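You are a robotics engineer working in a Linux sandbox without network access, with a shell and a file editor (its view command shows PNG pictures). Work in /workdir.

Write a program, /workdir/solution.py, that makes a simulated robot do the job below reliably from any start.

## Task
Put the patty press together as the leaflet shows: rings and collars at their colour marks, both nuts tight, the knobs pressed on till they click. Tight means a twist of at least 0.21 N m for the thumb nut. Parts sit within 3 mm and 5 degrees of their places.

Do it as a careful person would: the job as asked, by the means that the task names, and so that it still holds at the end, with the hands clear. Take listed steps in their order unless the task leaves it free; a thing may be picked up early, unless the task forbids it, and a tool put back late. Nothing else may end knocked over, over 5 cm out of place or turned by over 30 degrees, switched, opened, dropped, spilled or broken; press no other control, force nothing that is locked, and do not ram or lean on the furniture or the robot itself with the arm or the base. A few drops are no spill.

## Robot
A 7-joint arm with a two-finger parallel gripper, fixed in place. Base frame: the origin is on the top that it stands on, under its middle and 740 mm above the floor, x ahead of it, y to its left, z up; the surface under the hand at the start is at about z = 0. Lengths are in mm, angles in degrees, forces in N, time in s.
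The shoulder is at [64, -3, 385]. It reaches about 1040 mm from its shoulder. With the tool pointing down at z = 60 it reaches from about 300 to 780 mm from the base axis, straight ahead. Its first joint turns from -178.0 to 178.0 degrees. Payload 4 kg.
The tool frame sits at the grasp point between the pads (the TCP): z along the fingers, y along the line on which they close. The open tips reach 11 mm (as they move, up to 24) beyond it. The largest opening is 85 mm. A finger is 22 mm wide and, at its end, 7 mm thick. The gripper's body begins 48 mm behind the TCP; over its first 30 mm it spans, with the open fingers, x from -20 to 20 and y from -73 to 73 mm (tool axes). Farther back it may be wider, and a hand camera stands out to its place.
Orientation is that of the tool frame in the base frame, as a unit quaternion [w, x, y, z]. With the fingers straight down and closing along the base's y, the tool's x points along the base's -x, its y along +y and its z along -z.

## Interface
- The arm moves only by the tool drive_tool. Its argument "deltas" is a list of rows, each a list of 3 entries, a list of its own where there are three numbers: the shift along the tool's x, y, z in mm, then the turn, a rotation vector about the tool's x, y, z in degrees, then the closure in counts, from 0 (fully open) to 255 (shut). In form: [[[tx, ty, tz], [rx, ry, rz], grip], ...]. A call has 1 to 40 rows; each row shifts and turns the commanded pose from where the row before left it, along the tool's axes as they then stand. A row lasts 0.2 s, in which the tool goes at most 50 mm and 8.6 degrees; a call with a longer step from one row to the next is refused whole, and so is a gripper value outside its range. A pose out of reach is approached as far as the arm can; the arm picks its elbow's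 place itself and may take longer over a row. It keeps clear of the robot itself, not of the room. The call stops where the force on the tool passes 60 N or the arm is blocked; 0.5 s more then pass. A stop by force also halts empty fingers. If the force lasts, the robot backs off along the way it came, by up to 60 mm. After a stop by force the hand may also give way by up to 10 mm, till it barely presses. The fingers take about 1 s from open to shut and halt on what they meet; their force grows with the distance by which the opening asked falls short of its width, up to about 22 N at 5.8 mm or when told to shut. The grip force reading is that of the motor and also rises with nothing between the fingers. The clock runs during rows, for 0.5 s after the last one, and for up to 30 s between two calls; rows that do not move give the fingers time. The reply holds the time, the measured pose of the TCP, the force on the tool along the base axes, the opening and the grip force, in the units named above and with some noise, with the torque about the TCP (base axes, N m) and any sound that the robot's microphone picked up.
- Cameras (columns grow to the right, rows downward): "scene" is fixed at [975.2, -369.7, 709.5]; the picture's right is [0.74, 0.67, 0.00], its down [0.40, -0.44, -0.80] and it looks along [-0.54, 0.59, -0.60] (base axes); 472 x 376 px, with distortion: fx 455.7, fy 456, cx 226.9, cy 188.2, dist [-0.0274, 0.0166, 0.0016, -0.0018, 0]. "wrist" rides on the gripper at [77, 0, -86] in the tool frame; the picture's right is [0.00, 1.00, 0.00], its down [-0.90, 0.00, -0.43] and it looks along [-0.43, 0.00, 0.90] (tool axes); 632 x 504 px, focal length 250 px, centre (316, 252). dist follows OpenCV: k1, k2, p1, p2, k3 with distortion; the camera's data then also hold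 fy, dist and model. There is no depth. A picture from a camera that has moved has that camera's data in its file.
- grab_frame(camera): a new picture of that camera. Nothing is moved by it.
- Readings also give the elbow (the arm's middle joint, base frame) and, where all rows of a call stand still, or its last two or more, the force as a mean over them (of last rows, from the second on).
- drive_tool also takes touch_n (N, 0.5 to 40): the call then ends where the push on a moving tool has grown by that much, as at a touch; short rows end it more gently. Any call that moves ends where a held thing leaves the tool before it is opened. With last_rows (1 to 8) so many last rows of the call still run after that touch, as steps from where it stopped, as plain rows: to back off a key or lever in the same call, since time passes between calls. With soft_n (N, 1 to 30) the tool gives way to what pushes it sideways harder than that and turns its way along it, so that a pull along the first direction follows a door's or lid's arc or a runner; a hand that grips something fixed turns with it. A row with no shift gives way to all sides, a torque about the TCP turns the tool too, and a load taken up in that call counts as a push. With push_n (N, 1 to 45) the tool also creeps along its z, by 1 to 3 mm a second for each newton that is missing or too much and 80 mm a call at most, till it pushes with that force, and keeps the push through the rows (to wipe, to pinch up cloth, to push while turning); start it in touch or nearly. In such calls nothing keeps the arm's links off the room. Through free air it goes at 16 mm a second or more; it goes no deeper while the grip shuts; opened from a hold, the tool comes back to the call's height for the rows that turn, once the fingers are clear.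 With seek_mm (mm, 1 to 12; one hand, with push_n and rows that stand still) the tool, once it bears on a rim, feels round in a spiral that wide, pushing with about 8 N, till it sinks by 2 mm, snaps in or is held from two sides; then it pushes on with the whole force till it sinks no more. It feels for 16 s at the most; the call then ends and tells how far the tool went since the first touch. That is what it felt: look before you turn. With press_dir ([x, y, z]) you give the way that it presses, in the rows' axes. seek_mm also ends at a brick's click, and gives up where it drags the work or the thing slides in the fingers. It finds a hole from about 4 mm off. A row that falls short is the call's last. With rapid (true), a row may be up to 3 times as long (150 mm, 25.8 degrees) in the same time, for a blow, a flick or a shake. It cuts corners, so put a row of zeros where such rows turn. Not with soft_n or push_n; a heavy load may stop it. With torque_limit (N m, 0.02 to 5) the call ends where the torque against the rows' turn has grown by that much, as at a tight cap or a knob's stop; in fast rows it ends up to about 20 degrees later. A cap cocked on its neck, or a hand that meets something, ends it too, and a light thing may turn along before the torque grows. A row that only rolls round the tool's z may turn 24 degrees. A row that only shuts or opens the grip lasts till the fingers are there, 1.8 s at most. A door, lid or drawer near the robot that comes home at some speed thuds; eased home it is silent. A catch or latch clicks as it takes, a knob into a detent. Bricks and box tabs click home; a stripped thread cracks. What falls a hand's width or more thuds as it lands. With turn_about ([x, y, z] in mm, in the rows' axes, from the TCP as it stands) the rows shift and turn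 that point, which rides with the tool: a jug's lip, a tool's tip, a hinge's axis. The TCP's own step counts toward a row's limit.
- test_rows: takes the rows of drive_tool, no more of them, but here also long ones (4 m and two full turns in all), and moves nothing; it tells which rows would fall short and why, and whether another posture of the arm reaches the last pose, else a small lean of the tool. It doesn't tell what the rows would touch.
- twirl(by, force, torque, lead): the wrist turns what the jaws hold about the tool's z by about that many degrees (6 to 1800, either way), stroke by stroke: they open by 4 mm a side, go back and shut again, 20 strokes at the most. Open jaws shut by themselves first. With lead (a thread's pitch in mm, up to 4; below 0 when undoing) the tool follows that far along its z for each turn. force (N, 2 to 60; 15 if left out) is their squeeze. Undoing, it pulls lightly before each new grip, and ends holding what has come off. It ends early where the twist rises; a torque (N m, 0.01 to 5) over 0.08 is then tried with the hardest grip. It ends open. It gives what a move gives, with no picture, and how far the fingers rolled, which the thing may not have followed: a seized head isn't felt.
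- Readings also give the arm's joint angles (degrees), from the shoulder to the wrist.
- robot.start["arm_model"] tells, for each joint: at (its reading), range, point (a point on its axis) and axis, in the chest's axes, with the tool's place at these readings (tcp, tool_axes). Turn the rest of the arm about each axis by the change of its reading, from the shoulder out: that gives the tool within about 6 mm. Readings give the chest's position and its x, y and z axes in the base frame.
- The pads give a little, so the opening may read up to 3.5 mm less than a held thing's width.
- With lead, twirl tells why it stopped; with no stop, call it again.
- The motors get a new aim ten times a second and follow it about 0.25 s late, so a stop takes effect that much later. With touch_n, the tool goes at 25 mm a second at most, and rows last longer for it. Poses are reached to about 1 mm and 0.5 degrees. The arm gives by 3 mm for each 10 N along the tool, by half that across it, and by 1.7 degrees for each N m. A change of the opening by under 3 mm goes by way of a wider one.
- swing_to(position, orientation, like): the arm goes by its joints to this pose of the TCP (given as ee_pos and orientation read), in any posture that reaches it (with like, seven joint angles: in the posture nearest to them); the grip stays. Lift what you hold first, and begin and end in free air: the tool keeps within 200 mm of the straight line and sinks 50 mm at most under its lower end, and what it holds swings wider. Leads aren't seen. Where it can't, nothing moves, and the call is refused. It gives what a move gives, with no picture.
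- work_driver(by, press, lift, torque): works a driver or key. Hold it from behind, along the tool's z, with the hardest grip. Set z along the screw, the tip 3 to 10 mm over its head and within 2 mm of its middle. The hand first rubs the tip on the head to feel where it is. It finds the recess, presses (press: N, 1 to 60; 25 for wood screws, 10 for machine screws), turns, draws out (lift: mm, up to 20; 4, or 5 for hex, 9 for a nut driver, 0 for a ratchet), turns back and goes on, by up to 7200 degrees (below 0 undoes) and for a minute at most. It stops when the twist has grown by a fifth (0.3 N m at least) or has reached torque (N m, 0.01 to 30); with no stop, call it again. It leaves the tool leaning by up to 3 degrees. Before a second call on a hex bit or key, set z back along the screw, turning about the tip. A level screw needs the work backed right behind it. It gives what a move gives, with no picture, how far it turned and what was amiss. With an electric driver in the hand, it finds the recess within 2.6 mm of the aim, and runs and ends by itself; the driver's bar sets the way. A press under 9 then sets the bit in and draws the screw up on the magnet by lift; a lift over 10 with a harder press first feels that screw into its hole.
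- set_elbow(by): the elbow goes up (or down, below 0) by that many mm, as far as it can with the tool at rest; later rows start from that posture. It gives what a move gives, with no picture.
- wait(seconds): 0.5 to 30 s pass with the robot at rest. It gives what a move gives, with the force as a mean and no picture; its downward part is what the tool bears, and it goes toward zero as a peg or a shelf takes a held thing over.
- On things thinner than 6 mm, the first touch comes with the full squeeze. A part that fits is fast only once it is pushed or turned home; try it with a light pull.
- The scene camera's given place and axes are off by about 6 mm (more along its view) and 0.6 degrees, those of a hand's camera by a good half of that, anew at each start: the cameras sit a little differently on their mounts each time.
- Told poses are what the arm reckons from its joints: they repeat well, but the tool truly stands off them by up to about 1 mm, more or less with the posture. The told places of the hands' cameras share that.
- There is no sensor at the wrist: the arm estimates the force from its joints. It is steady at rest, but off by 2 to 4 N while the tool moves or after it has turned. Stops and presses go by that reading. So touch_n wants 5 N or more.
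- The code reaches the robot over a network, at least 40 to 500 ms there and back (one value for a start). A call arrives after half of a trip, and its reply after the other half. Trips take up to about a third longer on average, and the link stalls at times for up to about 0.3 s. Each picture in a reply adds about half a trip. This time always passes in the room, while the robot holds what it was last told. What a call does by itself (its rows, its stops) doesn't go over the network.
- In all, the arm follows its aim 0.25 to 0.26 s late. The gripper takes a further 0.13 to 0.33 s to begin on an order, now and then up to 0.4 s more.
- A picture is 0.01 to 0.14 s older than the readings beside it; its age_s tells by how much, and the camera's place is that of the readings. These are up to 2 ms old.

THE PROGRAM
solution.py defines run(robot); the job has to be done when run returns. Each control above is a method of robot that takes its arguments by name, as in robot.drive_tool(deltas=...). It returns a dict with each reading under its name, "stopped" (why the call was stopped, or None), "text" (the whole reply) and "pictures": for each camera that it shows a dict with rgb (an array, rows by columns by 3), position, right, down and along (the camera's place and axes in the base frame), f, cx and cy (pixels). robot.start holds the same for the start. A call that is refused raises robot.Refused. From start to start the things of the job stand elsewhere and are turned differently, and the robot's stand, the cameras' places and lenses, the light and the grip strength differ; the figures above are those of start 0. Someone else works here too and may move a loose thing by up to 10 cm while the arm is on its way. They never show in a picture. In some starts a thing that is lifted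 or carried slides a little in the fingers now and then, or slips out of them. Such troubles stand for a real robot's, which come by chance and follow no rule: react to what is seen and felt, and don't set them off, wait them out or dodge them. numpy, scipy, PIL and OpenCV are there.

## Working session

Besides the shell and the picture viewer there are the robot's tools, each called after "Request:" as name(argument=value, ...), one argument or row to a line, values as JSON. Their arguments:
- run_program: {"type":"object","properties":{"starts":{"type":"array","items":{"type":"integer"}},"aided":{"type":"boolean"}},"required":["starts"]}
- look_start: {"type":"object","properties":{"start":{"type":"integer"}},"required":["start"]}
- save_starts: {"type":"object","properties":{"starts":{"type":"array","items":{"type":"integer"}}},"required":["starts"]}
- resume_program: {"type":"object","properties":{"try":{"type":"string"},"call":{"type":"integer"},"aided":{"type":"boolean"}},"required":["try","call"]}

Start 0 reads:
time_s: 0.0
ee_pos: [322.3, 414.9, 313.7]
orientation: [-0.001, 0.0, 1.0, -0.001]
force: [0.0, 0.0, 0.0]
torque: [0.0, 0.0, 0.0]
gripper_width: 85.1
grip_force: 0.0
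joint angles: [54.2, 29.3, -5.2, 85.0, 2.8, 65.9, 120.1]
elbow: [184.6, 163.9, 751.8]
chest position: [0.1, 0.1, 384.9]
chest axes: [[1.0, 0.0, 0.0], [0.0, 1.0, 0.0], [0.0, 0.0, 1.0]]
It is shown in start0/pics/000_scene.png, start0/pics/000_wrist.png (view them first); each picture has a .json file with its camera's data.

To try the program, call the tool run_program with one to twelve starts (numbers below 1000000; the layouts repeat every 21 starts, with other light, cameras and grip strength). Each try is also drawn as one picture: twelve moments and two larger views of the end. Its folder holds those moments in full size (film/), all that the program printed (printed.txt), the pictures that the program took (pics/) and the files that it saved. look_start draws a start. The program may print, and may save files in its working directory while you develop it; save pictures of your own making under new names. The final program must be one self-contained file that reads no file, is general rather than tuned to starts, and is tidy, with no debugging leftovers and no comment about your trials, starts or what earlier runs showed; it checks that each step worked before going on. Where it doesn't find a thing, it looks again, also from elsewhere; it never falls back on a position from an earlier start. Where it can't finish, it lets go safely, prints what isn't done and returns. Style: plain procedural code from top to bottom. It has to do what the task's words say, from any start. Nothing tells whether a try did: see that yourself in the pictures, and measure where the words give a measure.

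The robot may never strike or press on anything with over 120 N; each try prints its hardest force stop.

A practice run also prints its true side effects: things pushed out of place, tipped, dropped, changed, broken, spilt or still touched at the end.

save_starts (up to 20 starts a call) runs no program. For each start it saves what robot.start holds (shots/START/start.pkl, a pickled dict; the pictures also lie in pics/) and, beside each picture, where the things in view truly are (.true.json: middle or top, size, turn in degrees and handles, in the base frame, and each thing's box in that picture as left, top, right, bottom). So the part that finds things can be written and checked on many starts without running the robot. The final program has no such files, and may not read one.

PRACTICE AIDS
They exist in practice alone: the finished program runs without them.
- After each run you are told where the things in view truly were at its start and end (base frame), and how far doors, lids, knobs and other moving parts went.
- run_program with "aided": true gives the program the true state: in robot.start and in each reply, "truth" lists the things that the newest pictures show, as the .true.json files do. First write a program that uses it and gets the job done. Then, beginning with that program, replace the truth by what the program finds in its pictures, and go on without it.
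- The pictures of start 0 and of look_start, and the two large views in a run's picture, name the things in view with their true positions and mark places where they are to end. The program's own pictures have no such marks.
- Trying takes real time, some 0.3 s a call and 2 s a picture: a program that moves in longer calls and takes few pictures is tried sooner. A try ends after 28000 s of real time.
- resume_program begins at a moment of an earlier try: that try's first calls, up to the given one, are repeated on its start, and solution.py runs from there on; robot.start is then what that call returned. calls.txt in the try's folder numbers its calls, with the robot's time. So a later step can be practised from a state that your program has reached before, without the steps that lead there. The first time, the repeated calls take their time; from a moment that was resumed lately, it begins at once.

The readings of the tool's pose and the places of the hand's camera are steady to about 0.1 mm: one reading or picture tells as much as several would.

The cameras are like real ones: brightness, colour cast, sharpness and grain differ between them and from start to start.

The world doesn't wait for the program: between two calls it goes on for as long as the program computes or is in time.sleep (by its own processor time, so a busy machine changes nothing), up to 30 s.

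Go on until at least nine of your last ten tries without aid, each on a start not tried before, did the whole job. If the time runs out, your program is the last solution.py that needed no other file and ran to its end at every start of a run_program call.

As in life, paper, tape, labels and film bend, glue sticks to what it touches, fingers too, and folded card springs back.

```bash
cd /workdir; ls -laR . | head -50; cat start0/pics/*.json; nproc; free -g; python3 -c "import cv2, scipy, numpy; print(cv2.__version__, scipy.__version__, numpy.__version__)"; pip list 2>/dev/null
```

```text
.:
total 16
drwxr-xr-x  4 agent agent 4096 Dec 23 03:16 .
drwxr-xr-x 22 root  root  4096 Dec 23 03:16 ..
drwxr-xr-x  2 agent agent 4096 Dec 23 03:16 pics
drwxr-xr-x  3 agent agent 4096 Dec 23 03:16 start0

./pics:
total 8
drwxr-xr-x 2 agent agent 4096 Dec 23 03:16 .
drwxr-xr-x 4 agent agent 4096 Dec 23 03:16 ..

./start0:
total 12
drwxr-xr-x 3 agent agent 4096 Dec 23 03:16 .
drwxr-xr-x 4 agent agent 4096 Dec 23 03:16 ..
drwxr-xr-x 2 agent agent 4096 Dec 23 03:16 pics

./start0/pics:
total 628
drwxr-xr-x 2 agent agent   4096 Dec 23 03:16 .
drwxr-xr-x 3 agent agent   4096 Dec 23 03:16 ..
-rw-r--r-- 1 agent agent    274 Jan  1  1970 000_scene.json
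-rw-r--r-- 1 agent agent 238367 Jan  1  1970 000_scene.png
-rw-r--r-- 1 agent agent    192 Jan  1  1970 000_wrist.json
-rw-r--r-- 1 agent agent 383692 Jan  1  1970 000_wrist.png
{"position": [975.2, -369.7, 709.5], "right": [0.7388, 0.6739, 0.0], "down": [0.4042, -0.4431, -0.8002], "along": [-0.5393, 0.5912, -0.5998], "f": 455.7, "cx": 226.9, "cy": 188.2, "fy": 456.0, "dist": [-0.0274, 0.0166, 0.0016, -0.0018, 0], "model": "radial", "age_s": 0.092}{"position": [244.7, 414.7, 400.5], "right": [0.001, 1.0, -0.001], "down": [0.9025, -0.0004, 0.4305], "along": [0.4305, -0.0014, -0.9025], "f": 249.6, "cx": 316.0, "cy": 252.0, "age_s": 0.088}2
               total        used        free      shared  buff/cache   available
Mem:               3           0           3           0           0           3
Swap:              0           0           0
4.12.0 1.16.1 2.3.5
```

View /workdir/start0/pics/000_scene.png

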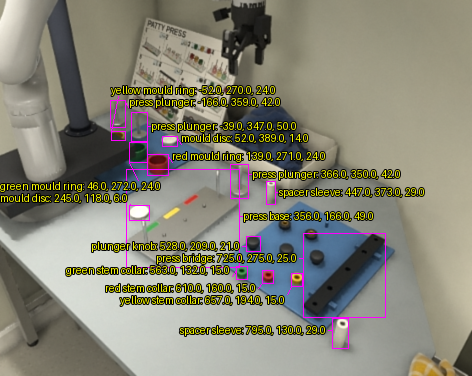

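View /workdir/start0/pics/000_wrist.png

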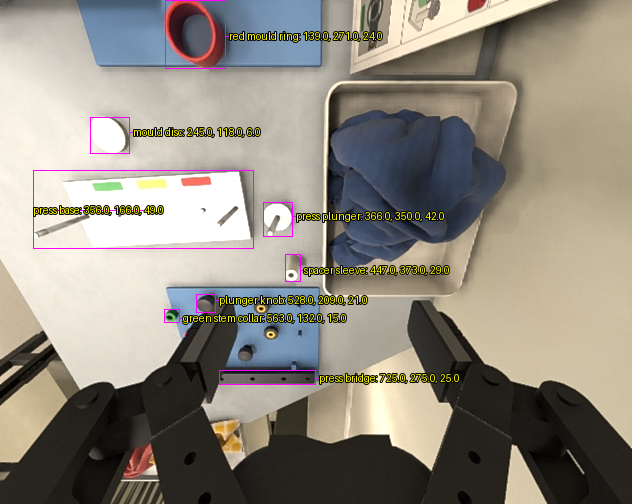

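Request:
save_starts(
  starts=[0,1,2,3,4,5,6,7,8,9,10,11,12,13,14,15,16,17,18,19],
)

```text
shots/0: start.pkl, pics/000_scene.true.json, pics/000_wrist.true.json
shots/1: start.pkl, pics/000_scene.true.json, pics/000_wrist.true.json
shots/2: start.pkl, pics/000_scene.true.json, pics/000_wrist.true.json
shots/3: start.pkl, pics/000_scene.true.json, pics/000_wrist.true.json
shots/4: start.pkl, pics/000_scene.true.json, pics/000_wrist.true.json
shots/5: start.pkl, pics/000_scene.true.json, pics/000_wrist.true.json
shots/6: start.pkl, pics/000_scene.true.json, pics/000_wrist.true.json
shots/7: start.pkl, pics/000_scene.true.json, pics/000_wrist.true.json
shots/8: start.pkl, pics/000_scene.true.json, pics/000_wrist.true.json
shots/9: start.pkl, pics/000_scene.true.json, pics/000_wrist.true.json
shots/10: start.pkl, pics/000_scene.true.json, pics/000_wrist.true.json
shots/11: start.pkl, pics/000_scene.true.json, pics/000_wrist.true.json
shots/12: start.pkl, pics/000_scene.true.json, pics/000_wrist.true.json
shots/13: start.pkl, pics/000_scene.true.json, pics/000_wrist.true.json
shots/14: start.pkl, pics/000_scene.true.json, pics/000_wrist.true.json
shots/15: start.pkl, pics/000_scene.true.json, pics/000_wrist.true.json
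shots/16: start.pkl, pics/000_scene.true.json, pics/000_wrist.true.json
shots/17: start.pkl, pics/000_scene.true.json, pics/000_wrist.true.json
shots/18: start.pkl, pics/000_scene.true.json, pics/000_wrist.true.json
shots/19: start.pkl, pics/000_scene.true.json, pics/000_wrist.true.json
```

Request:
look_start(
  start=1,
)

```text
time_s: 0.0
ee_pos: [495.6, 0.8, 325.3]
orientation: [0.0, 0.002, 1.0, 0.0]
force: [0.0, 0.0, 0.0]
torque: [0.0, 0.0, 0.0]
gripper_width: 85.2
grip_force: 0.1
joint angles: [-42.0, 41.0, -72.8, 93.6, 40.2, 76.0, 142.5]
elbow: [255.0, -189.2, 707.0]
chest position: [0.0, -0.2, 384.9]
chest axes: [[1.0, 0.0, 0.0], [0.0, 1.0, 0.0], [0.0, 0.0, 1.0]]
pictures: runs/002_start1/pics/000_scene.png, runs/002_start1/pics/000_wrist.png
```

```bash
cd /workdir; ls -R shots/0 runs; cat shots/0/pics/000_scene.true.json; echo; cat shots/0/pics/000_wrist.true.json; python3 -c "
import pickle
d=pickle.load(open('shots/0/start.pkl','rb'))
for k,v in d.items():
    if k=='pictures':
        for c,p in v.items(): print(c,{a:(b.shape if a=='rgb' else b) for a,b in p.items()})
    else: print(k,v)
"
```

```text
runs:
002_start1

runs/002_start1:
pics

runs/002_start1/pics:
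000_scene.json
000_scene.png
000_wrist.json
000_wrist.png

shots/0:
pics
start.pkl

shots/0/pics:
000_scene.json
000_scene.png
000_scene.true.json
000_wrist.json
000_wrist.png
000_wrist.true.json
{"time_s": 0.0, "things": [{"name": "press base", "centre": [356.0, 166.0, 49.0], "size": [270.0, 110.0, 97.0], "yaw": -87.0, "tilt": 0, "foot_top_z": [0.0, 97.0], "box": [126, 169, 239, 267]}, {"name": "red mould ring", "centre": [139.0, 271.0, 24.0], "size": [56.0, 56.0, 32.0], "yaw": -1.0, "tilt": 0, "foot_top_z": [8.0, 40.0], "box": [147, 154, 168, 175]}, {"name": "press plunger", "centre": [-166.0, 359.0, 42.0], "size": [46.0, 46.0, 84.0], "yaw": -4.0, "tilt": 0, "foot_top_z": [0.0, 84.0], "box": [110, 100, 125, 127]}, {"name": "red stem collar", "centre": [610.0, 160.0, 15.0], "size": [22.0, 22.0, 14.0], "yaw": 124.0, "tilt": 0, "foot_top_z": [8.0, 22.0], "box": [262, 270, 273, 283]}, {"name": "mould disc", "centre": [245.0, 118.0, 6.0], "size": [46.0, 46.0, 11.0], "yaw": 39.0, "tilt": 0, "foot_top_z": [0.0, 11.0], "box": [129, 205, 149, 220]}, {"name": "yellow mould ring", "centre": [-52.0, 270.0, 24.0], "size": [56.0, 56.0, 32.0], "yaw": 0.0, "tilt": 0, "foot_top_z": [8.0, 40.0], "box": [111, 131, 125, 140]}, {"name": "press plunger", "centre": [-39.0, 347.0, 50.0], "size": [46.0, 46.0, 84.0], "yaw": 130.0, "tilt": 0, "foot_top_z": [8.0, 92.0], "box": [131, 112, 147, 141]}, {"name": "yellow stem collar", "centre": [657.0, 194.0, 15.0], "size": [22.0, 22.0, 14.0], "yaw": 75.0, "tilt": 0, "foot_top_z": [8.0, 22.0], "box": [291, 273, 302, 286]}, {"name": "mould disc", "centre": [52.0, 389.0, 14.0], "size": [46.0, 46.0, 11.0], "yaw": -82.0, "tilt": 0, "foot_top_z": [8.0, 19.0], "box": [162, 136, 177, 146]}, {"name": "green mould ring", "centre": [46.0, 272.0, 24.0], "size":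 [56.0, 56.0, 32.0], "yaw": -114.0, "tilt": 0, "foot_top_z": [8.0, 40.0], "box": [129, 142, 147, 162]}, {"name": "press plunger", "centre": [366.0, 350.0, 42.0], "size": [46.0, 46.0, 84.0], "yaw": -177.0, "tilt": 0, "foot_top_z": [0.0, 84.0], "box": [230, 164, 248, 198]}, {"name": "green stem collar", "centre": [563.0, 132.0, 15.0], "size": [22.0, 22.0, 14.0], "yaw": 2.0, "tilt": 0, "foot_top_z": [8.0, 22.0], "box": [236, 266, 247, 279]}, {"name": "spacer sleeve", "centre": [447.0, 373.0, 29.0], "size": [20.0, 20.0, 58.0], "yaw": -168.0, "tilt": 0, "foot_top_z": [0.0, 58.0], "box": [266, 181, 275, 204]}, {"name": "spacer sleeve", "centre": [795.0, 130.0, 29.0], "size": [20.0, 20.0, 58.0], "yaw": 76.0, "tilt": 0, "foot_top_z": [0.0, 58.0], "box": [332, 318, 348, 348]}, {"name": "press bridge", "centre": [725.0, 275.0, 25.0], "size": [270.0, 32.0, 10.0], "yaw": 90.0, "tilt": 0, "foot_top_z": [20.0, 30.0], "box": [303, 233, 385, 317]}, {"name": "plunger knob", "centre": [528.0, 209.0, 21.0], "size": [31.0, 31.0, 25.0], "yaw": -107.0, "tilt": 0, "foot_top_z": [8.0, 33.0], "box": [246, 236, 260, 251]}]}
{"time_s": 0.0, "things": [{"name": "press base", "centre": [356.0, 166.0, 49.0], "size": [270.0, 110.0, 97.0], "yaw": -87.0, "tilt": 0, "foot_top_z": [0.0, 97.0], "box": [33, 170, 253, 248]}, {"name": "red mould ring", "centre": [139.0, 271.0, 24.0], "size": [56.0, 56.0, 32.0], "yaw": -1.0, "tilt": 0, "foot_top_z": [8.0, 40.0], "box": [165, 0, 225, 68]}, {"name": "press plunger", "centre": [-166.0, 359.0, 42.0], "size": [46.0, 46.0, 84.0], "yaw": -4.0, "tilt": 0, "foot_top_z": [0.0, 84.0]}, {"name": "red stem collar", "centre": [610.0, 160.0, 15.0], "size": [22.0, 22.0, 14.0], "yaw": 124.0, "tilt": 0, "foot_top_z": [8.0, 22.0]}, {"name": "mould disc", "centre": [245.0, 118.0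, 6.0], "size": [46.0, 46.0, 11.0], "yaw": 39.0, "tilt": 0, "foot_top_z": [0.0, 11.0], "box": [90, 117, 129, 153]}, {"name": "yellow mould ring", "centre": [-52.0, 270.0, 24.0], "size": [56.0, 56.0, 32.0], "yaw": 0.0, "tilt": 0, "foot_top_z": [8.0, 40.0]}, {"name": "press plunger", "centre": [-39.0, 347.0, 50.0], "size": [46.0, 46.0, 84.0], "yaw": 130.0, "tilt": 0, "foot_top_z": [8.0, 92.0]}, {"name": "yellow stem collar", "centre": [657.0, 194.0, 15.0], "size": [22.0, 22.0, 14.0], "yaw": 75.0, "tilt": 0, "foot_top_z": [8.0, 22.0]}, {"name": "mould disc", "centre": [52.0, 389.0, 14.0], "size": [46.0, 46.0, 11.0], "yaw": -82.0, "tilt": 0, "foot_top_z": [8.0, 19.0]}, {"name": "green mould ring", "centre": [46.0, 272.0, 24.0], "size": [56.0, 56.0, 32.0], "yaw": -114.0, "tilt": 0, "foot_top_z": [8.0, 40.0]}, {"name": "press plunger", "centre": [366.0, 350.0, 42.0], "size": [46.0, 46.0, 84.0], "yaw": -177.0, "tilt": 0, "foot_top_z": [0.0, 84.0], "box": [263, 202, 292, 236]}, {"name": "green stem collar", "centre": [563.0, 132.0, 15.0], "size": [22.0, 22.0, 14.0], "yaw": 2.0, "tilt": 0, "foot_top_z": [8.0, 22.0], "box": [164, 309, 179, 322]}, {"name": "spacer sleeve", "centre": [447.0, 373.0, 29.0], "size": [20.0, 20.0, 58.0], "yaw": -168.0, "tilt": 0, "foot_top_z": [0.0, 58.0], "box": [285, 254, 300, 281]}, {"name": "spacer sleeve", "centre": [795.0, 130.0, 29.0], "size": [20.0, 20.0, 58.0], "yaw": 76.0, "tilt": 0, "foot_top_z": [0.0, 58.0]}, {"name": "press bridge", "centre": [725.0, 275.0, 25.0], "size": [270.0, 32.0, 10.0], "yaw": 90.0, "tilt": 0, "foot_top_z": [20.0, 30.0], "box": [219, 370, 315, 384]}, {"name": "plunger knob", "centre": [528.0, 209.0, 21.0], "size": [31.0, 31.0, 25.0], "yaw": -107.0, "tilt": 0, "foot_top_z": [8.0, 33.0], "box": [196, 294, 215, 312]}]}stopped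 None
text time_s: 0.0
ee_pos: [322.3, 414.9, 313.7]
orientation: [-0.001, 0.0, 1.0, -0.001]
force: [0.0, 0.0, 0.0]
torque: [0.0, 0.0, 0.0]
gripper_width: 85.1
grip_force: 0.0
joint angles: [54.2, 29.3, -5.2, 85.0, 2.8, 65.9, 120.1]
elbow: [184.6, 163.9, 751.8]
chest position: [0.1, 0.1, 384.9]
chest axes: [[1.0, 0.0, 0.0], [0.0, 1.0, 0.0], [0.0, 0.0, 1.0]]
time_s 0.0
ee_pos [322.3, 414.9, 313.7]
orientation [-0.001, 0.0, 1.0, -0.001]
force [0.0, 0.0, 0.0]
torque [0.0, 0.0, 0.0]
gripper_width 85.1
grip_force 0.0
joint angles [54.2, 29.3, -5.2, 85.0, 2.8, 65.9, 120.1]
elbow [184.6, 163.9, 751.8]
chest position [0.1, 0.1, 384.9]
chest axes [[1.0, 0.0, 0.0], [0.0, 1.0, 0.0], [0.0, 0.0, 1.0]]
scene {'position': array([ 975.2, -369.7,  709.5]), 'right': array([0.7388, 0.6739, 0.    ]), 'down': array([ 0.4042, -0.4431, -0.8002]), 'along': array([-0.5393,  0.5912, -0.5998]), 'f': 455.7, 'cx': 226.9, 'cy': 188.2, 'fy': 456.0, 'dist': array([-0.0274,  0.0166,  0.0016, -0.0018,  0.    ]), 'model': 'radial', 'age_s': 0.092, 'rgb': (376, 472, 3)}
wrist {'position': array([244.7, 414.7, 400.5]), 'right': array([ 0.001,  1.   , -0.001]), 'down': array([ 9.025e-01, -4.000e-04,  4.305e-01]), 'along': array([ 0.4305, -0.0014, -0.9025]), 'f': 249.6, 'cx': 316.0, 'cy': 252.0, 'age_s': 0.088, 'rgb': (504, 632, 3)}
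arm_model {'at': [54.19, 29.32, -5.22, 85.03, 2.77, 65.88, 120.09], 'range': [[-175.0, 175.0], [-126.0, 126.0], [-175.0, 175.0], [2.0, 145.0], [-175.0, 175.0], [-117.0, 117.0], [-175.0, 175.0]], 'point': [[60.0, 0.0, -128.3], [64.4, -3.1, 0.0], [129.8, 76.7, 183.5], [184.6, 163.5, 367.2], [274.5, 331.3, 282.0], [322.8, 414.9, 238.5], [322.5, 414.8, 71.1]], 'axis': [[0.0, 0.0, 1.0], [-0.811, 0.5851, 0.0], [-0.2865, -0.3971, -0.8719], [-0.854, 0.5183, 0.0446], [-0.4575, -0.789, 0.4102], [-0.865, 0.5018, 0.0005], [0.0013, 0.0012, 1.0]], 'slides': [False, False, False, False, False, False, False], 'tcp': [322.3, 414.6, -71.0], 'tool_axes': [[-1.0, 0.0006, 0.0013], [0.0006, 1.0, -0.0012], [-0.0013, -0.0012, -1.0]]}
```

View /workdir/runs/002_start1/pics/000_scene.png

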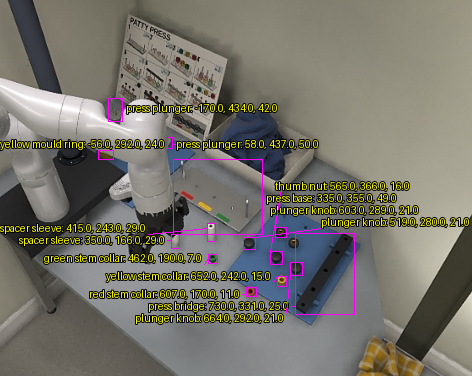

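View /workdir/runs/002_start1/pics/000_wrist.png

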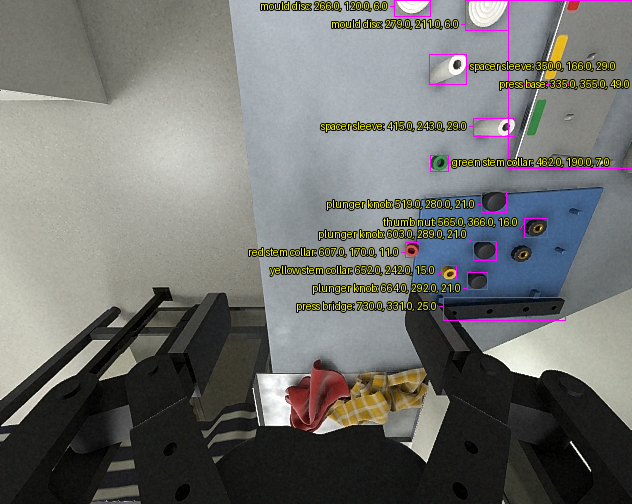

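Request:
save_starts(
  starts=[20,21,22,42],
)

```text
shots/20: start.pkl, pics/000_scene.true.json, pics/000_wrist.true.json
shots/21: start.pkl, pics/000_scene.true.json, pics/000_wrist.true.json
shots/22: start.pkl, pics/000_scene.true.json, pics/000_wrist.true.json
shots/42: start.pkl, pics/000_scene.true.json, pics/000_wrist.true.json
```

```bash
cd /workdir; python3 -c "
import json,pickle
for s in list(range(23))+[42]:
    d=pickle.load(open(f'shots/{s}/start.pkl','rb'))
    t=json.load(open(f'shots/{s}/pics/000_scene.true.json'))['things']
    print('==',s,d['ee_pos'],d['orientation'],d['joint angles'],d['chest position'],d['pictures']['scene']['position'],d['pictures']['wrist']['f'],d['pictures']['wrist']['position']-d['ee_pos'], d['pictures']['wrist']['rgb'].shape, d['pictures']['scene']['rgb'].shape)
    for x in sorted(t,key=lambda x:x['name']):
        print('   ',x['name'],[int(a) for a in x['centre']],[int(a) for a in x['size']],x['yaw'],x['tilt'],[k for k in x if k not in('name','centre','size','yaw','tilt','foot_top_z','box')] or '') if s<6 or x['tilt']>0 or x['name'] in('press base','press bridge') else None
"
python3 -c "
from PIL import Image
for k in range(2):
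  W=Image.new('RGB',(472*4,376*3))
  for i in range(12):
    s=k*12+i
    if s>22: s=42
    W.paste(Image.open(f'shots/{s}/pics/000_scene.png'),(i%4*472,i//4*376))
  W.save(f'pics/scenes{k}.png')
"
```

```text
== 0 [322.3, 414.9, 313.7] [-0.001, 0.0, 1.0, -0.001] [54.2, 29.3, -5.2, 85.0, 2.8, 65.9, 120.1] [0.1, 0.1, 384.9] [ 975.2 -369.7  709.5] 249.6 [-77.6  -0.2  86.8] (504, 632, 3) (376, 472, 3)
    green mould ring [46, 272, 24] [56, 56, 32] -114.0 0 
    green stem collar [563, 132, 15] [22, 22, 14] 2.0 0 
    mould disc [245, 118, 6] [46, 46, 11] 39.0 0 
    mould disc [52, 389, 14] [46, 46, 11] -82.0 0 
    plunger knob [528, 209, 21] [31, 31, 25] -107.0 0 
    press base [356, 166, 49] [270, 110, 97] -87.0 0 
    press bridge [725, 275, 25] [270, 32, 10] 90.0 0 
    press plunger [-166, 359, 42] [46, 46, 84] -4.0 0 
    press plunger [-39, 347, 50] [46, 46, 84] 130.0 0 
    press plunger [366, 350, 42] [46, 46, 84] -177.0 0 
    red mould ring [139, 271, 24] [56, 56, 32] -1.0 0 
    red stem collar [610, 160, 15] [22, 22, 14] 124.0 0 
    spacer sleeve [447, 373, 29] [20, 20, 58] -168.0 0 
    spacer sleeve [795, 130, 29] [20, 20, 58] 76.0 0 
    yellow mould ring [-52, 270, 24] [56, 56, 32] 0.0 0 
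    yellow stem collar [657, 194, 15] [22, 22, 14] 75.0 0 
== 1 [495.6, 0.8, 325.3] [0.0, 0.002, 1.0, 0.0] [-42.0, 41.0, -72.8, 93.6, 40.2, 76.0, 142.5] [0.0, -0.2, 384.9] [ 965.3 -377.4 1192. ] 249.6 [-76.4   1.   86.7] (504, 632, 3) (376, 472, 3)
    green stem collar [462, 190, 7] [22, 22, 14] -174.0 0 
    mould disc [279, 211, 6] [46, 46, 11] -16.0 0 
    mould disc [266, 120, 6] [46, 46, 11] -57.0 0 
    plunger knob [519, 280, 21] [31, 31, 25] 142.0 0 
    plunger knob [603, 289, 21] [31, 31, 25] 3.0 0 
    plunger knob [664, 292, 21] [31, 31, 25] 3.0 0 
    press base [335, 355, 49] [270, 110, 97] 0.0 0 
    press bridge [730, 331, 25] [270, 32, 10] 93.0 0 
    press plunger [-170, 434, 42] [46, 46, 84] 140.0 0 
    press plunger [58, 437, 50] [46, 46, 84] 45.0 0 
    red stem collar [607, 170, 11] [22, 22, 14] 138.0 30 
    spacer sleeve [350, 166, 29] [20, 20, 58] -75.0 0 
    spacer sleeve [415, 243, 29] [20, 20, 58] 136.0 0 
    thumb nut [565, 366, 16] [30, 30, 16] 92.0 0 
    yellow mould ring [-56, 292, 24] [56, 56, 32] 115.0 0 
    yellow stem collar [652, 242, 15] [22, 22, 14] 15.0 0 
== 2 [543.0, -22.0, 343.1] [0.0, 0.0, 1.0, 0.001] [38.5, 45.3, 80.4, 85.3, -44.7, 86.6, -138.7] [0.2, -0.0, 384.8] [ 557.  -631.9  945.6] 249.6 [-76.8  -1.1  86.7] (504, 632, 3) (376, 472, 3)
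    green mould ring [351, 191, 24] [56, 56, 32] -126.0 0 
    green stem collar [465, -184, 7] [22, 22, 14] -156.0 0 
    mould disc [138, 383, 6] [46, 46, 11] -67.0 0 
    mould disc [352, 299, 14] [46, 46, 11] -45.0 0 
    mould disc [350, -129, 6] [46, 46, 11] -51.0 0 
    press base [488, 14, 49] [270, 110, 97] -45.0 0 
    press bridge [743, -283, 25] [270, 32, 10] 45.0 0 
    press plunger [220, 377, 47] [46, 46, 84] 96.0 21 
    press plunger [297, 119, 50] [46, 46, 84] -112.0 0 
    press plunger [260, 290, 50] [46, 46, 84] -122.0 0 
    red mould ring [341, 16, 16] [56, 56, 32] 29.0 0 
    red stem collar [591, -266, 15] [22, 22, 14] -18.0 0 
    spacer sleeve [466, -262, 29] [20, 20, 58] -28.0 0 
    spacer sleeve [651, -28, 29] [20, 20, 58] 33.0 0 
    yellow mould ring [189, 263, 24] [56, 56, 32] -45.0 0 
    yellow stem collar [584, -326, 15] [22, 22, 14] -111.0 0 
== 3 [542.6, 37.7, 310.5] [0.002, 0.0, 1.0, 0.0] [-28.0, 40.4, -57.4, 85.9, 34.9, 72.8, 146.5] [-0.1, -0.1, 384.8] [ 117.8  -30.4 1155.2] 249.6 [-76.6   0.7  86.6] (504, 632, 3) (376, 472, 3)
    green mould ring [35, 320, 24] [56, 56, 32] 0.0 0 
    green stem collar [497, 246, 11] [22, 22, 14] -76.0 31 
    mould disc [346, 161, 6] [46, 46, 11] -158.0 0 
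    mould disc [-151, 359, 6] [46, 46, 11] 132.0 0 
    mould disc [252, 254, 6] [46, 46, 11] 14.0 0 
    press base [335, 355, 49] [270, 110, 97] 0.0 0 
    press bridge [725, 325, 25] [270, 32, 10] 90.0 0 
    press plunger [-54, 463, 50] [46, 46, 84] -89.0 0 
    press plunger [45, 402, 50] [46, 46, 84] -125.0 0 
    press plunger [160, 425, 50] [46, 46, 84] -15.0 0 
    red mould ring [122, 320, 24] [56, 56, 32] 0.0 0 
    red stem collar [593, 220, 15] [22, 22, 14] 0.0 0 
    spacer sleeve [439, 164, 29] [20, 20, 58] 4.0 0 
    spacer sleeve [801, 168, 29] [20, 20, 58] -48.0 0 
    yellow mould ring [-52, 320, 24] [56, 56, 32] 0.0 0 
    yellow stem collar [644, 245, 15] [22, 22, 14] 155.0 0 
== 4 [300.4, 389.2, 266.6] [0.001, 0.0, 1.0, 0.001] [52.0, 28.7, -9.1, 96.4, 5.3, 55.2, 117.0] [0.2, -0.1, 384.8] [ 977.  -134.7  766.5] 249.6 [-77.9   0.3  86.3] (504, 632, 3) (376, 472, 3)
    green mould ring [-35, 317, 24] [56, 56, 32] 105.0 0 
    green stem collar [421, 208, 7] [22, 22, 14] 127.0 0 
    mould disc [-25, 410, 14] [46, 46, 11] 86.0 0 
    mould disc [208, 371, 6] [46, 46, 11] -28.0 0 
    plunger knob [477, 228, 21] [31, 31, 25] 92.0 0 
    press base [331, 250, 49] [270, 110, 97] 91.0 0 
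    press bridge [675, 275, 25] [270, 32, 10] 90.0 0 
    press plunger [-221, 389, 42] [46, 46, 84] 25.0 0 
    press plunger [269, 61, 42] [46, 46, 84] -30.0 0 
    press plunger [89, 403, 50] [46, 46, 84] -17.0 0 
    red mould ring [108, 295, 24] [56, 56, 32] 30.0 0 
    red stem collar [520, 122, 11] [22, 22, 14] -111.0 30 
    spacer sleeve [597, -17, 29] [20, 20, 58] 89.0 0 
    spacer sleeve [430, 98, 29] [20, 20, 58] 153.0 0 
    yellow mould ring [-155, 268, 23] [56, 56, 32] -10.0 16 
    yellow stem collar [580, 144, 15] [22, 22, 14] -75.0 0 
== 5 [538.8, -71.4, 281.7] [0.0, 0.0, 1.0, 0.0] [18.6, 34.9, 44.0, 91.0, -26.1, 64.8, -148.5] [-0.2, 0.1, 384.8] [ 895.3 -111.9  890.6] 249.6 [-77.6   0.8  86.6] (504, 632, 3) (376, 472, 3)
    green mould ring [28, 378, 24] [56, 56, 32] 119.0 0 
    green stem collar [553, 236, 15] [22, 22, 14] 88.0 0 
    mould disc [50, 290, 14] [46, 46, 11] 90.0 0 
    mould disc [219, 249, 6] [46, 46, 11] -26.0 0 
    mould disc [209, 129, 6] [46, 46, 11] -91.0 0 
    press base [335, 355, 49] [270, 110, 97] 0.0 0 
    press bridge [725, 325, 25] [270, 32, 10] 90.0 0 
    press plunger [-68, 393, 50] [46, 46, 84] -118.0 0 
    press plunger [58, 464, 50] [46, 46, 84] -157.0 0 
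    press plunger [369, 147, 42] [46, 46, 84] 178.0 0 
    red mould ring [135, 353, 24] [56, 56, 32] -27.0 0 
    red stem collar [593, 244, 15] [22, 22, 14] -129.0 0 
    spacer sleeve [327, 198, 29] [20, 20, 58] -80.0 0 
    spacer sleeve [423, 213, 29] [20, 20, 58] -124.0 0 
    yellow mould ring [-193, 299, 16] [56, 56, 32] 153.0 0 
    yellow stem collar [633, 182, 15] [22, 22, 14] -129.0 0 
== 6 [427.4, 286.1, 337.9] [0.0, 0.0, 1.0, 0.0] [28.2, 25.5, -14.3, 87.5, 6.6, 67.8, 136.3] [0.1, 0.1, 384.7] [795.9 -53.3 943.8] 249.6 [-77.9  -0.4  86.8] (504, 632, 3) (376, 472, 3)
    press base [258, 281, 49] [270, 110, 97] -92.0 0 
    press bridge [675, 325, 25] [270, 32, 10] 90.0 0 
== 7 [542.9, -19.9, 270.6] [0.0, 0.0, 1.0, 0.0] [26.3, 36.5, 46.8, 92.1, -28.8, 64.1, -152.2] [-0.1, 0.0, 384.8] [1012.1  -72.7  795.5] 249.6 [-76.2  -0.8  86.5] (504, 632, 3) (376, 472, 3)
    press base [351, 262, 49] [270, 110, 97] 84.0 0 
    press bridge [675, 325, 25] [270, 32, 10] 90.0 0 
    yellow mould ring [-165, 330, 21] [56, 56, 32] 106.0 10 
== 8 [465.6, 280.2, 336.8] [0.0, 0.0, 1.0, 0.0] [21.9, 29.8, -20.3, 81.7, 10.5, 70.3, 136.7] [0.2, -0.0, 384.6] [1005.7  -85.1  767.8] 249.6 [-77.9   0.4  86.9] (504, 632, 3) (376, 472, 3)
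    press base [341, 367, 49] [270, 110, 97] 7.0 0 
    press bridge [725, 325, 25] [270, 32, 10] 90.0 0 
== 9 [485.2, -330.4, 243.0] [0.0, -0.001, 1.0, 0.0] [-32.5, 39.3, 9.6, 81.1, -7.1, 60.1, -136.4] [-0.0, 0.1, 384.7] [ 564.3 -634.4 1028. ] 249.6 [-77.   -0.9  86.9] (504, 632, 3) (376, 472, 3)
    press base [496, 18, 49] [270, 110, 97] -40.0 0 
    press bridge [743, -283, 25] [270, 32, 10] 45.0 0 
    spacer sleeve [768, -361, 10] [20, 20, 58] 40.0 90 
== 10 [282.6, 384.2, 302.5] [0.0, 0.0, 1.0, 0.0] [53.5, 24.5, -9.0, 95.6, 4.4, 60.2, 116.2] [0.0, -0.0, 384.8] [ 981.7 -209.3  715.6] 249.6 [-77.7   0.2  86.6] (504, 632, 3) (376, 472, 3)
    press base [346, 372, 49] [270, 110, 97] -5.0 0 
    press bridge [725, 325, 25] [270, 32, 10] 90.0 0 
== 11 [525.1, -138.7, 314.7] [0.0, 0.0, 1.0, 0.0] [13.5, 34.2, 49.8, 87.5, -27.1, 70.9, -139.6] [-0.1, 0.2, 384.9] [ 834.6 -106.3  953.8] 249.6 [-76.2   0.6  86.8] (504, 632, 3) (376, 472, 3)
    press base [339, 369, 49] [270, 110, 97] -5.0 0 
    press bridge [725, 325, 25] [270, 32, 10] 90.0 0 
    press plunger [-119, 389, 46] [46, 46, 84] -171.0 17 
    red stem collar [586, 161, 11] [22, 22, 14] 175.0 90 
== 12 [241.8, 420.6, 244.1] [0.0, 0.0, 1.0, 0.001] [60.1, 30.7, -9.4, 97.9, 6.1, 51.8, 108.0] [-0.3, 0.1, 385.0] [818.7 662.2 741.3] 249.6 [-77.4   0.   86.3] (504, 632, 3) (376, 472, 3)
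    green stem collar [232, 479, 11] [22, 22, 14] 140.0 30 
    press base [105, 320, 49] [270, 110, 97] 139.0 0 
    press bridge [283, 742, 25] [270, 32, 10] 135.0 0 
    red stem collar [282, 525, 11] [22, 22, 14] -164.0 30 
== 13 [144.8, 436.4, 318.0] [0.0, 0.0, 1.0, 0.0] [73.5, 23.5, -7.6, 94.0, 3.4, 62.8, 98.0] [0.2, -0.1, 384.7] [ 826.  -134.7 1019.2] 249.6 [-77.8  -0.2  86.8] (504, 632, 3) (376, 472, 3)
    press base [365, 282, 49] [270, 110, 97] -93.0 0 
    press bridge [725, 325, 25] [270, 32, 10] 90.0 0 
== 14 [359.5, 320.4, 252.8] [-0.001, -0.001, 1.0, 0.0] [39.7, 27.9, -10.1, 101.0, 6.0, 51.6, 127.7] [-0.0, -0.0, 384.9] [1041.3 -145.8  700.8] 249.6 [-76.7   0.9  86.7] (504, 632, 3) (376, 472, 3)
    press base [339, 384, 49] [270, 110, 97] 5.0 0 
    press bridge [725, 325, 25] [270, 32, 10] 90.0 0 
    red stem collar [575, 162, 11] [22, 22, 14] -2.0 90 
== 15 [536.3, 87.4, 306.1] [0.0, 0.0, 1.0, 0.001] [-19.8, 38.7, -52.1, 86.1, 31.5, 70.7, 143.3] [-0.2, -0.2, 384.6] [ 864.6 -544.7 1067.9] 249.6 [-77.5  -0.5  87.1] (504, 632, 3) (376, 472, 3)
    press base [235, 305, 49] [270, 110, 97] 0.0 0 
    press bridge [618, 282, 25] [270, 32, 10] 90.0 0 
== 16 [213.4, 405.1, 332.0] [0.001, 0.0, 1.0, 0.001] [65.8, 21.0, -4.6, 94.8, 1.9, 64.1, 109.0] [-0.1, -0.1, 384.6] [ 914.8 -381.7 1125.2] 249.6 [-76.4   0.6  86.5] (504, 632, 3) (376, 472, 3)
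    press base [220, 374, 49] [270, 110, 97] -2.0 0 
    press bridge [625, 325, 25] [270, 32, 10] 90.0 0 
    press plunger [-211, 446, 47] [46, 46, 84] -42.0 20 
== 17 [570.1, -114.2, 281.4] [0.001, 0.0, 1.0, 0.0] [12.9, 40.2, 45.6, 82.6, -29.5, 69.6, -143.8] [-0.1, -0.1, 384.9] [ 845.7 -209.7  925.2] 249.6 [-76.5  -0.8  86.6] (504, 632, 3) (376, 472, 3)
    press base [332, 382, 49] [270, 110, 97] -4.0 0 
    press bridge [725, 325, 25] [270, 32, 10] 90.0 0 
    press plunger [-119, 455, 46] [46, 46, 84] 68.0 13 
    yellow mould ring [-114, 312, 21] [56, 56, 32] -168.0 11 
== 18 [539.8, 64.9, 321.8] [0.001, -0.001, 1.0, 0.001] [-24.6, 39.5, -57.2, 84.6, 33.8, 74.3, 144.4] [0.0, 0.0, 384.8] [ 989.9 -134.8  720.5] 249.6 [-76.5   0.7  86.5] (504, 632, 3) (376, 472, 3)
    plunger knob [493, 297, 14] [31, 31, 25] 71.0 67 
    press base [335, 355, 49] [270, 110, 97] 0.0 0 
    press bridge [725, 325, 25] [270, 32, 10] 90.0 0 
    spacer sleeve [479, 375, 21] [20, 20, 58] 33.0 65 
== 19 [543.7, -5.0, 283.0] [0.001, 0.0, 1.0, 0.0] [-32.4, 41.9, -55.5, 88.5, 36.1, 68.9, 150.5] [0.1, -0.1, 384.8] [1051.3 -179.6  832.2] 249.6 [-77.7   0.   86.6] (504, 632, 3) (376, 472, 3)
    green stem collar [568, 172, 12] [22, 22, 14] 5.0 33 
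    press base [403, 133, 49] [270, 110, 97] -87.0 0 
    press bridge [728, 317, 25] [270, 32, 10] 87.0 0 
    red stem collar [606, 159, 11] [22, 22, 14] 173.0 90 
    spacer sleeve [805, 395, 10] [20, 20, 58] -93.0 90 
== 20 [522.0, -149.9, 272.1] [-0.001, -0.001, 1.0, 0.0] [7.9, 35.4, 41.9, 91.3, -25.6, 63.3, -139.5] [0.1, 0.0, 384.6] [1059.9 -327.   720.1] 249.6 [-78.    0.2  87. ] (504, 632, 3) (376, 472, 3)
    press base [335, 305, 49] [270, 110, 97] 0.0 0 
    press bridge [725, 275, 25] [270, 32, 10] 90.0 0 
== 21 [308.7, 321.5, 255.6] [0.0, 0.0, 1.0, 0.0] [46.1, 24.0, -8.1, 107.0, 4.4, 49.3, 123.7] [0.0, 0.0, 384.9] [ 831.7 -177.9  971.8] 249.6 [-77.6   0.5  86.3] (504, 632, 3) (376, 472, 3)
    press base [356, 166, 49] [270, 110, 97] -87.0 0 
    press bridge [725, 275, 25] [270, 32, 10] 90.0 0 
== 22 [518.6, 137.7, 296.5] [0.0, 0.001, 1.0, 0.0] [-13.9, 38.7, -52.1, 88.3, 32.0, 68.8, 136.2] [-0.2, -0.1, 384.9] [1106.3 -493.3 1560.9] 249.6 [-77.9  -0.3  86.7] (504, 632, 3) (376, 472, 3)
    press base [335, 355, 49] [270, 110, 97] 0.0 0 
    press bridge [730, 331, 25] [270, 32, 10] 93.0 0 
    red stem collar [607, 170, 11] [22, 22, 14] 138.0 30 
== 42 [542.9, -13.2, 309.7] [0.0, 0.0, 1.0, 0.0] [40.3, 50.5, 83.7, 89.0, -50.3, 85.8, -135.1] [0.0, 0.0, 384.8] [ 999.5 -526.   408.4] 249.6 [-76.5  -0.8  86.7] (504, 632, 3) (376, 472, 3)
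    press base [356, 166, 49] [270, 110, 97] -87.0 0 
    press bridge [725, 275, 25] [270, 32, 10] 90.0 0 
```

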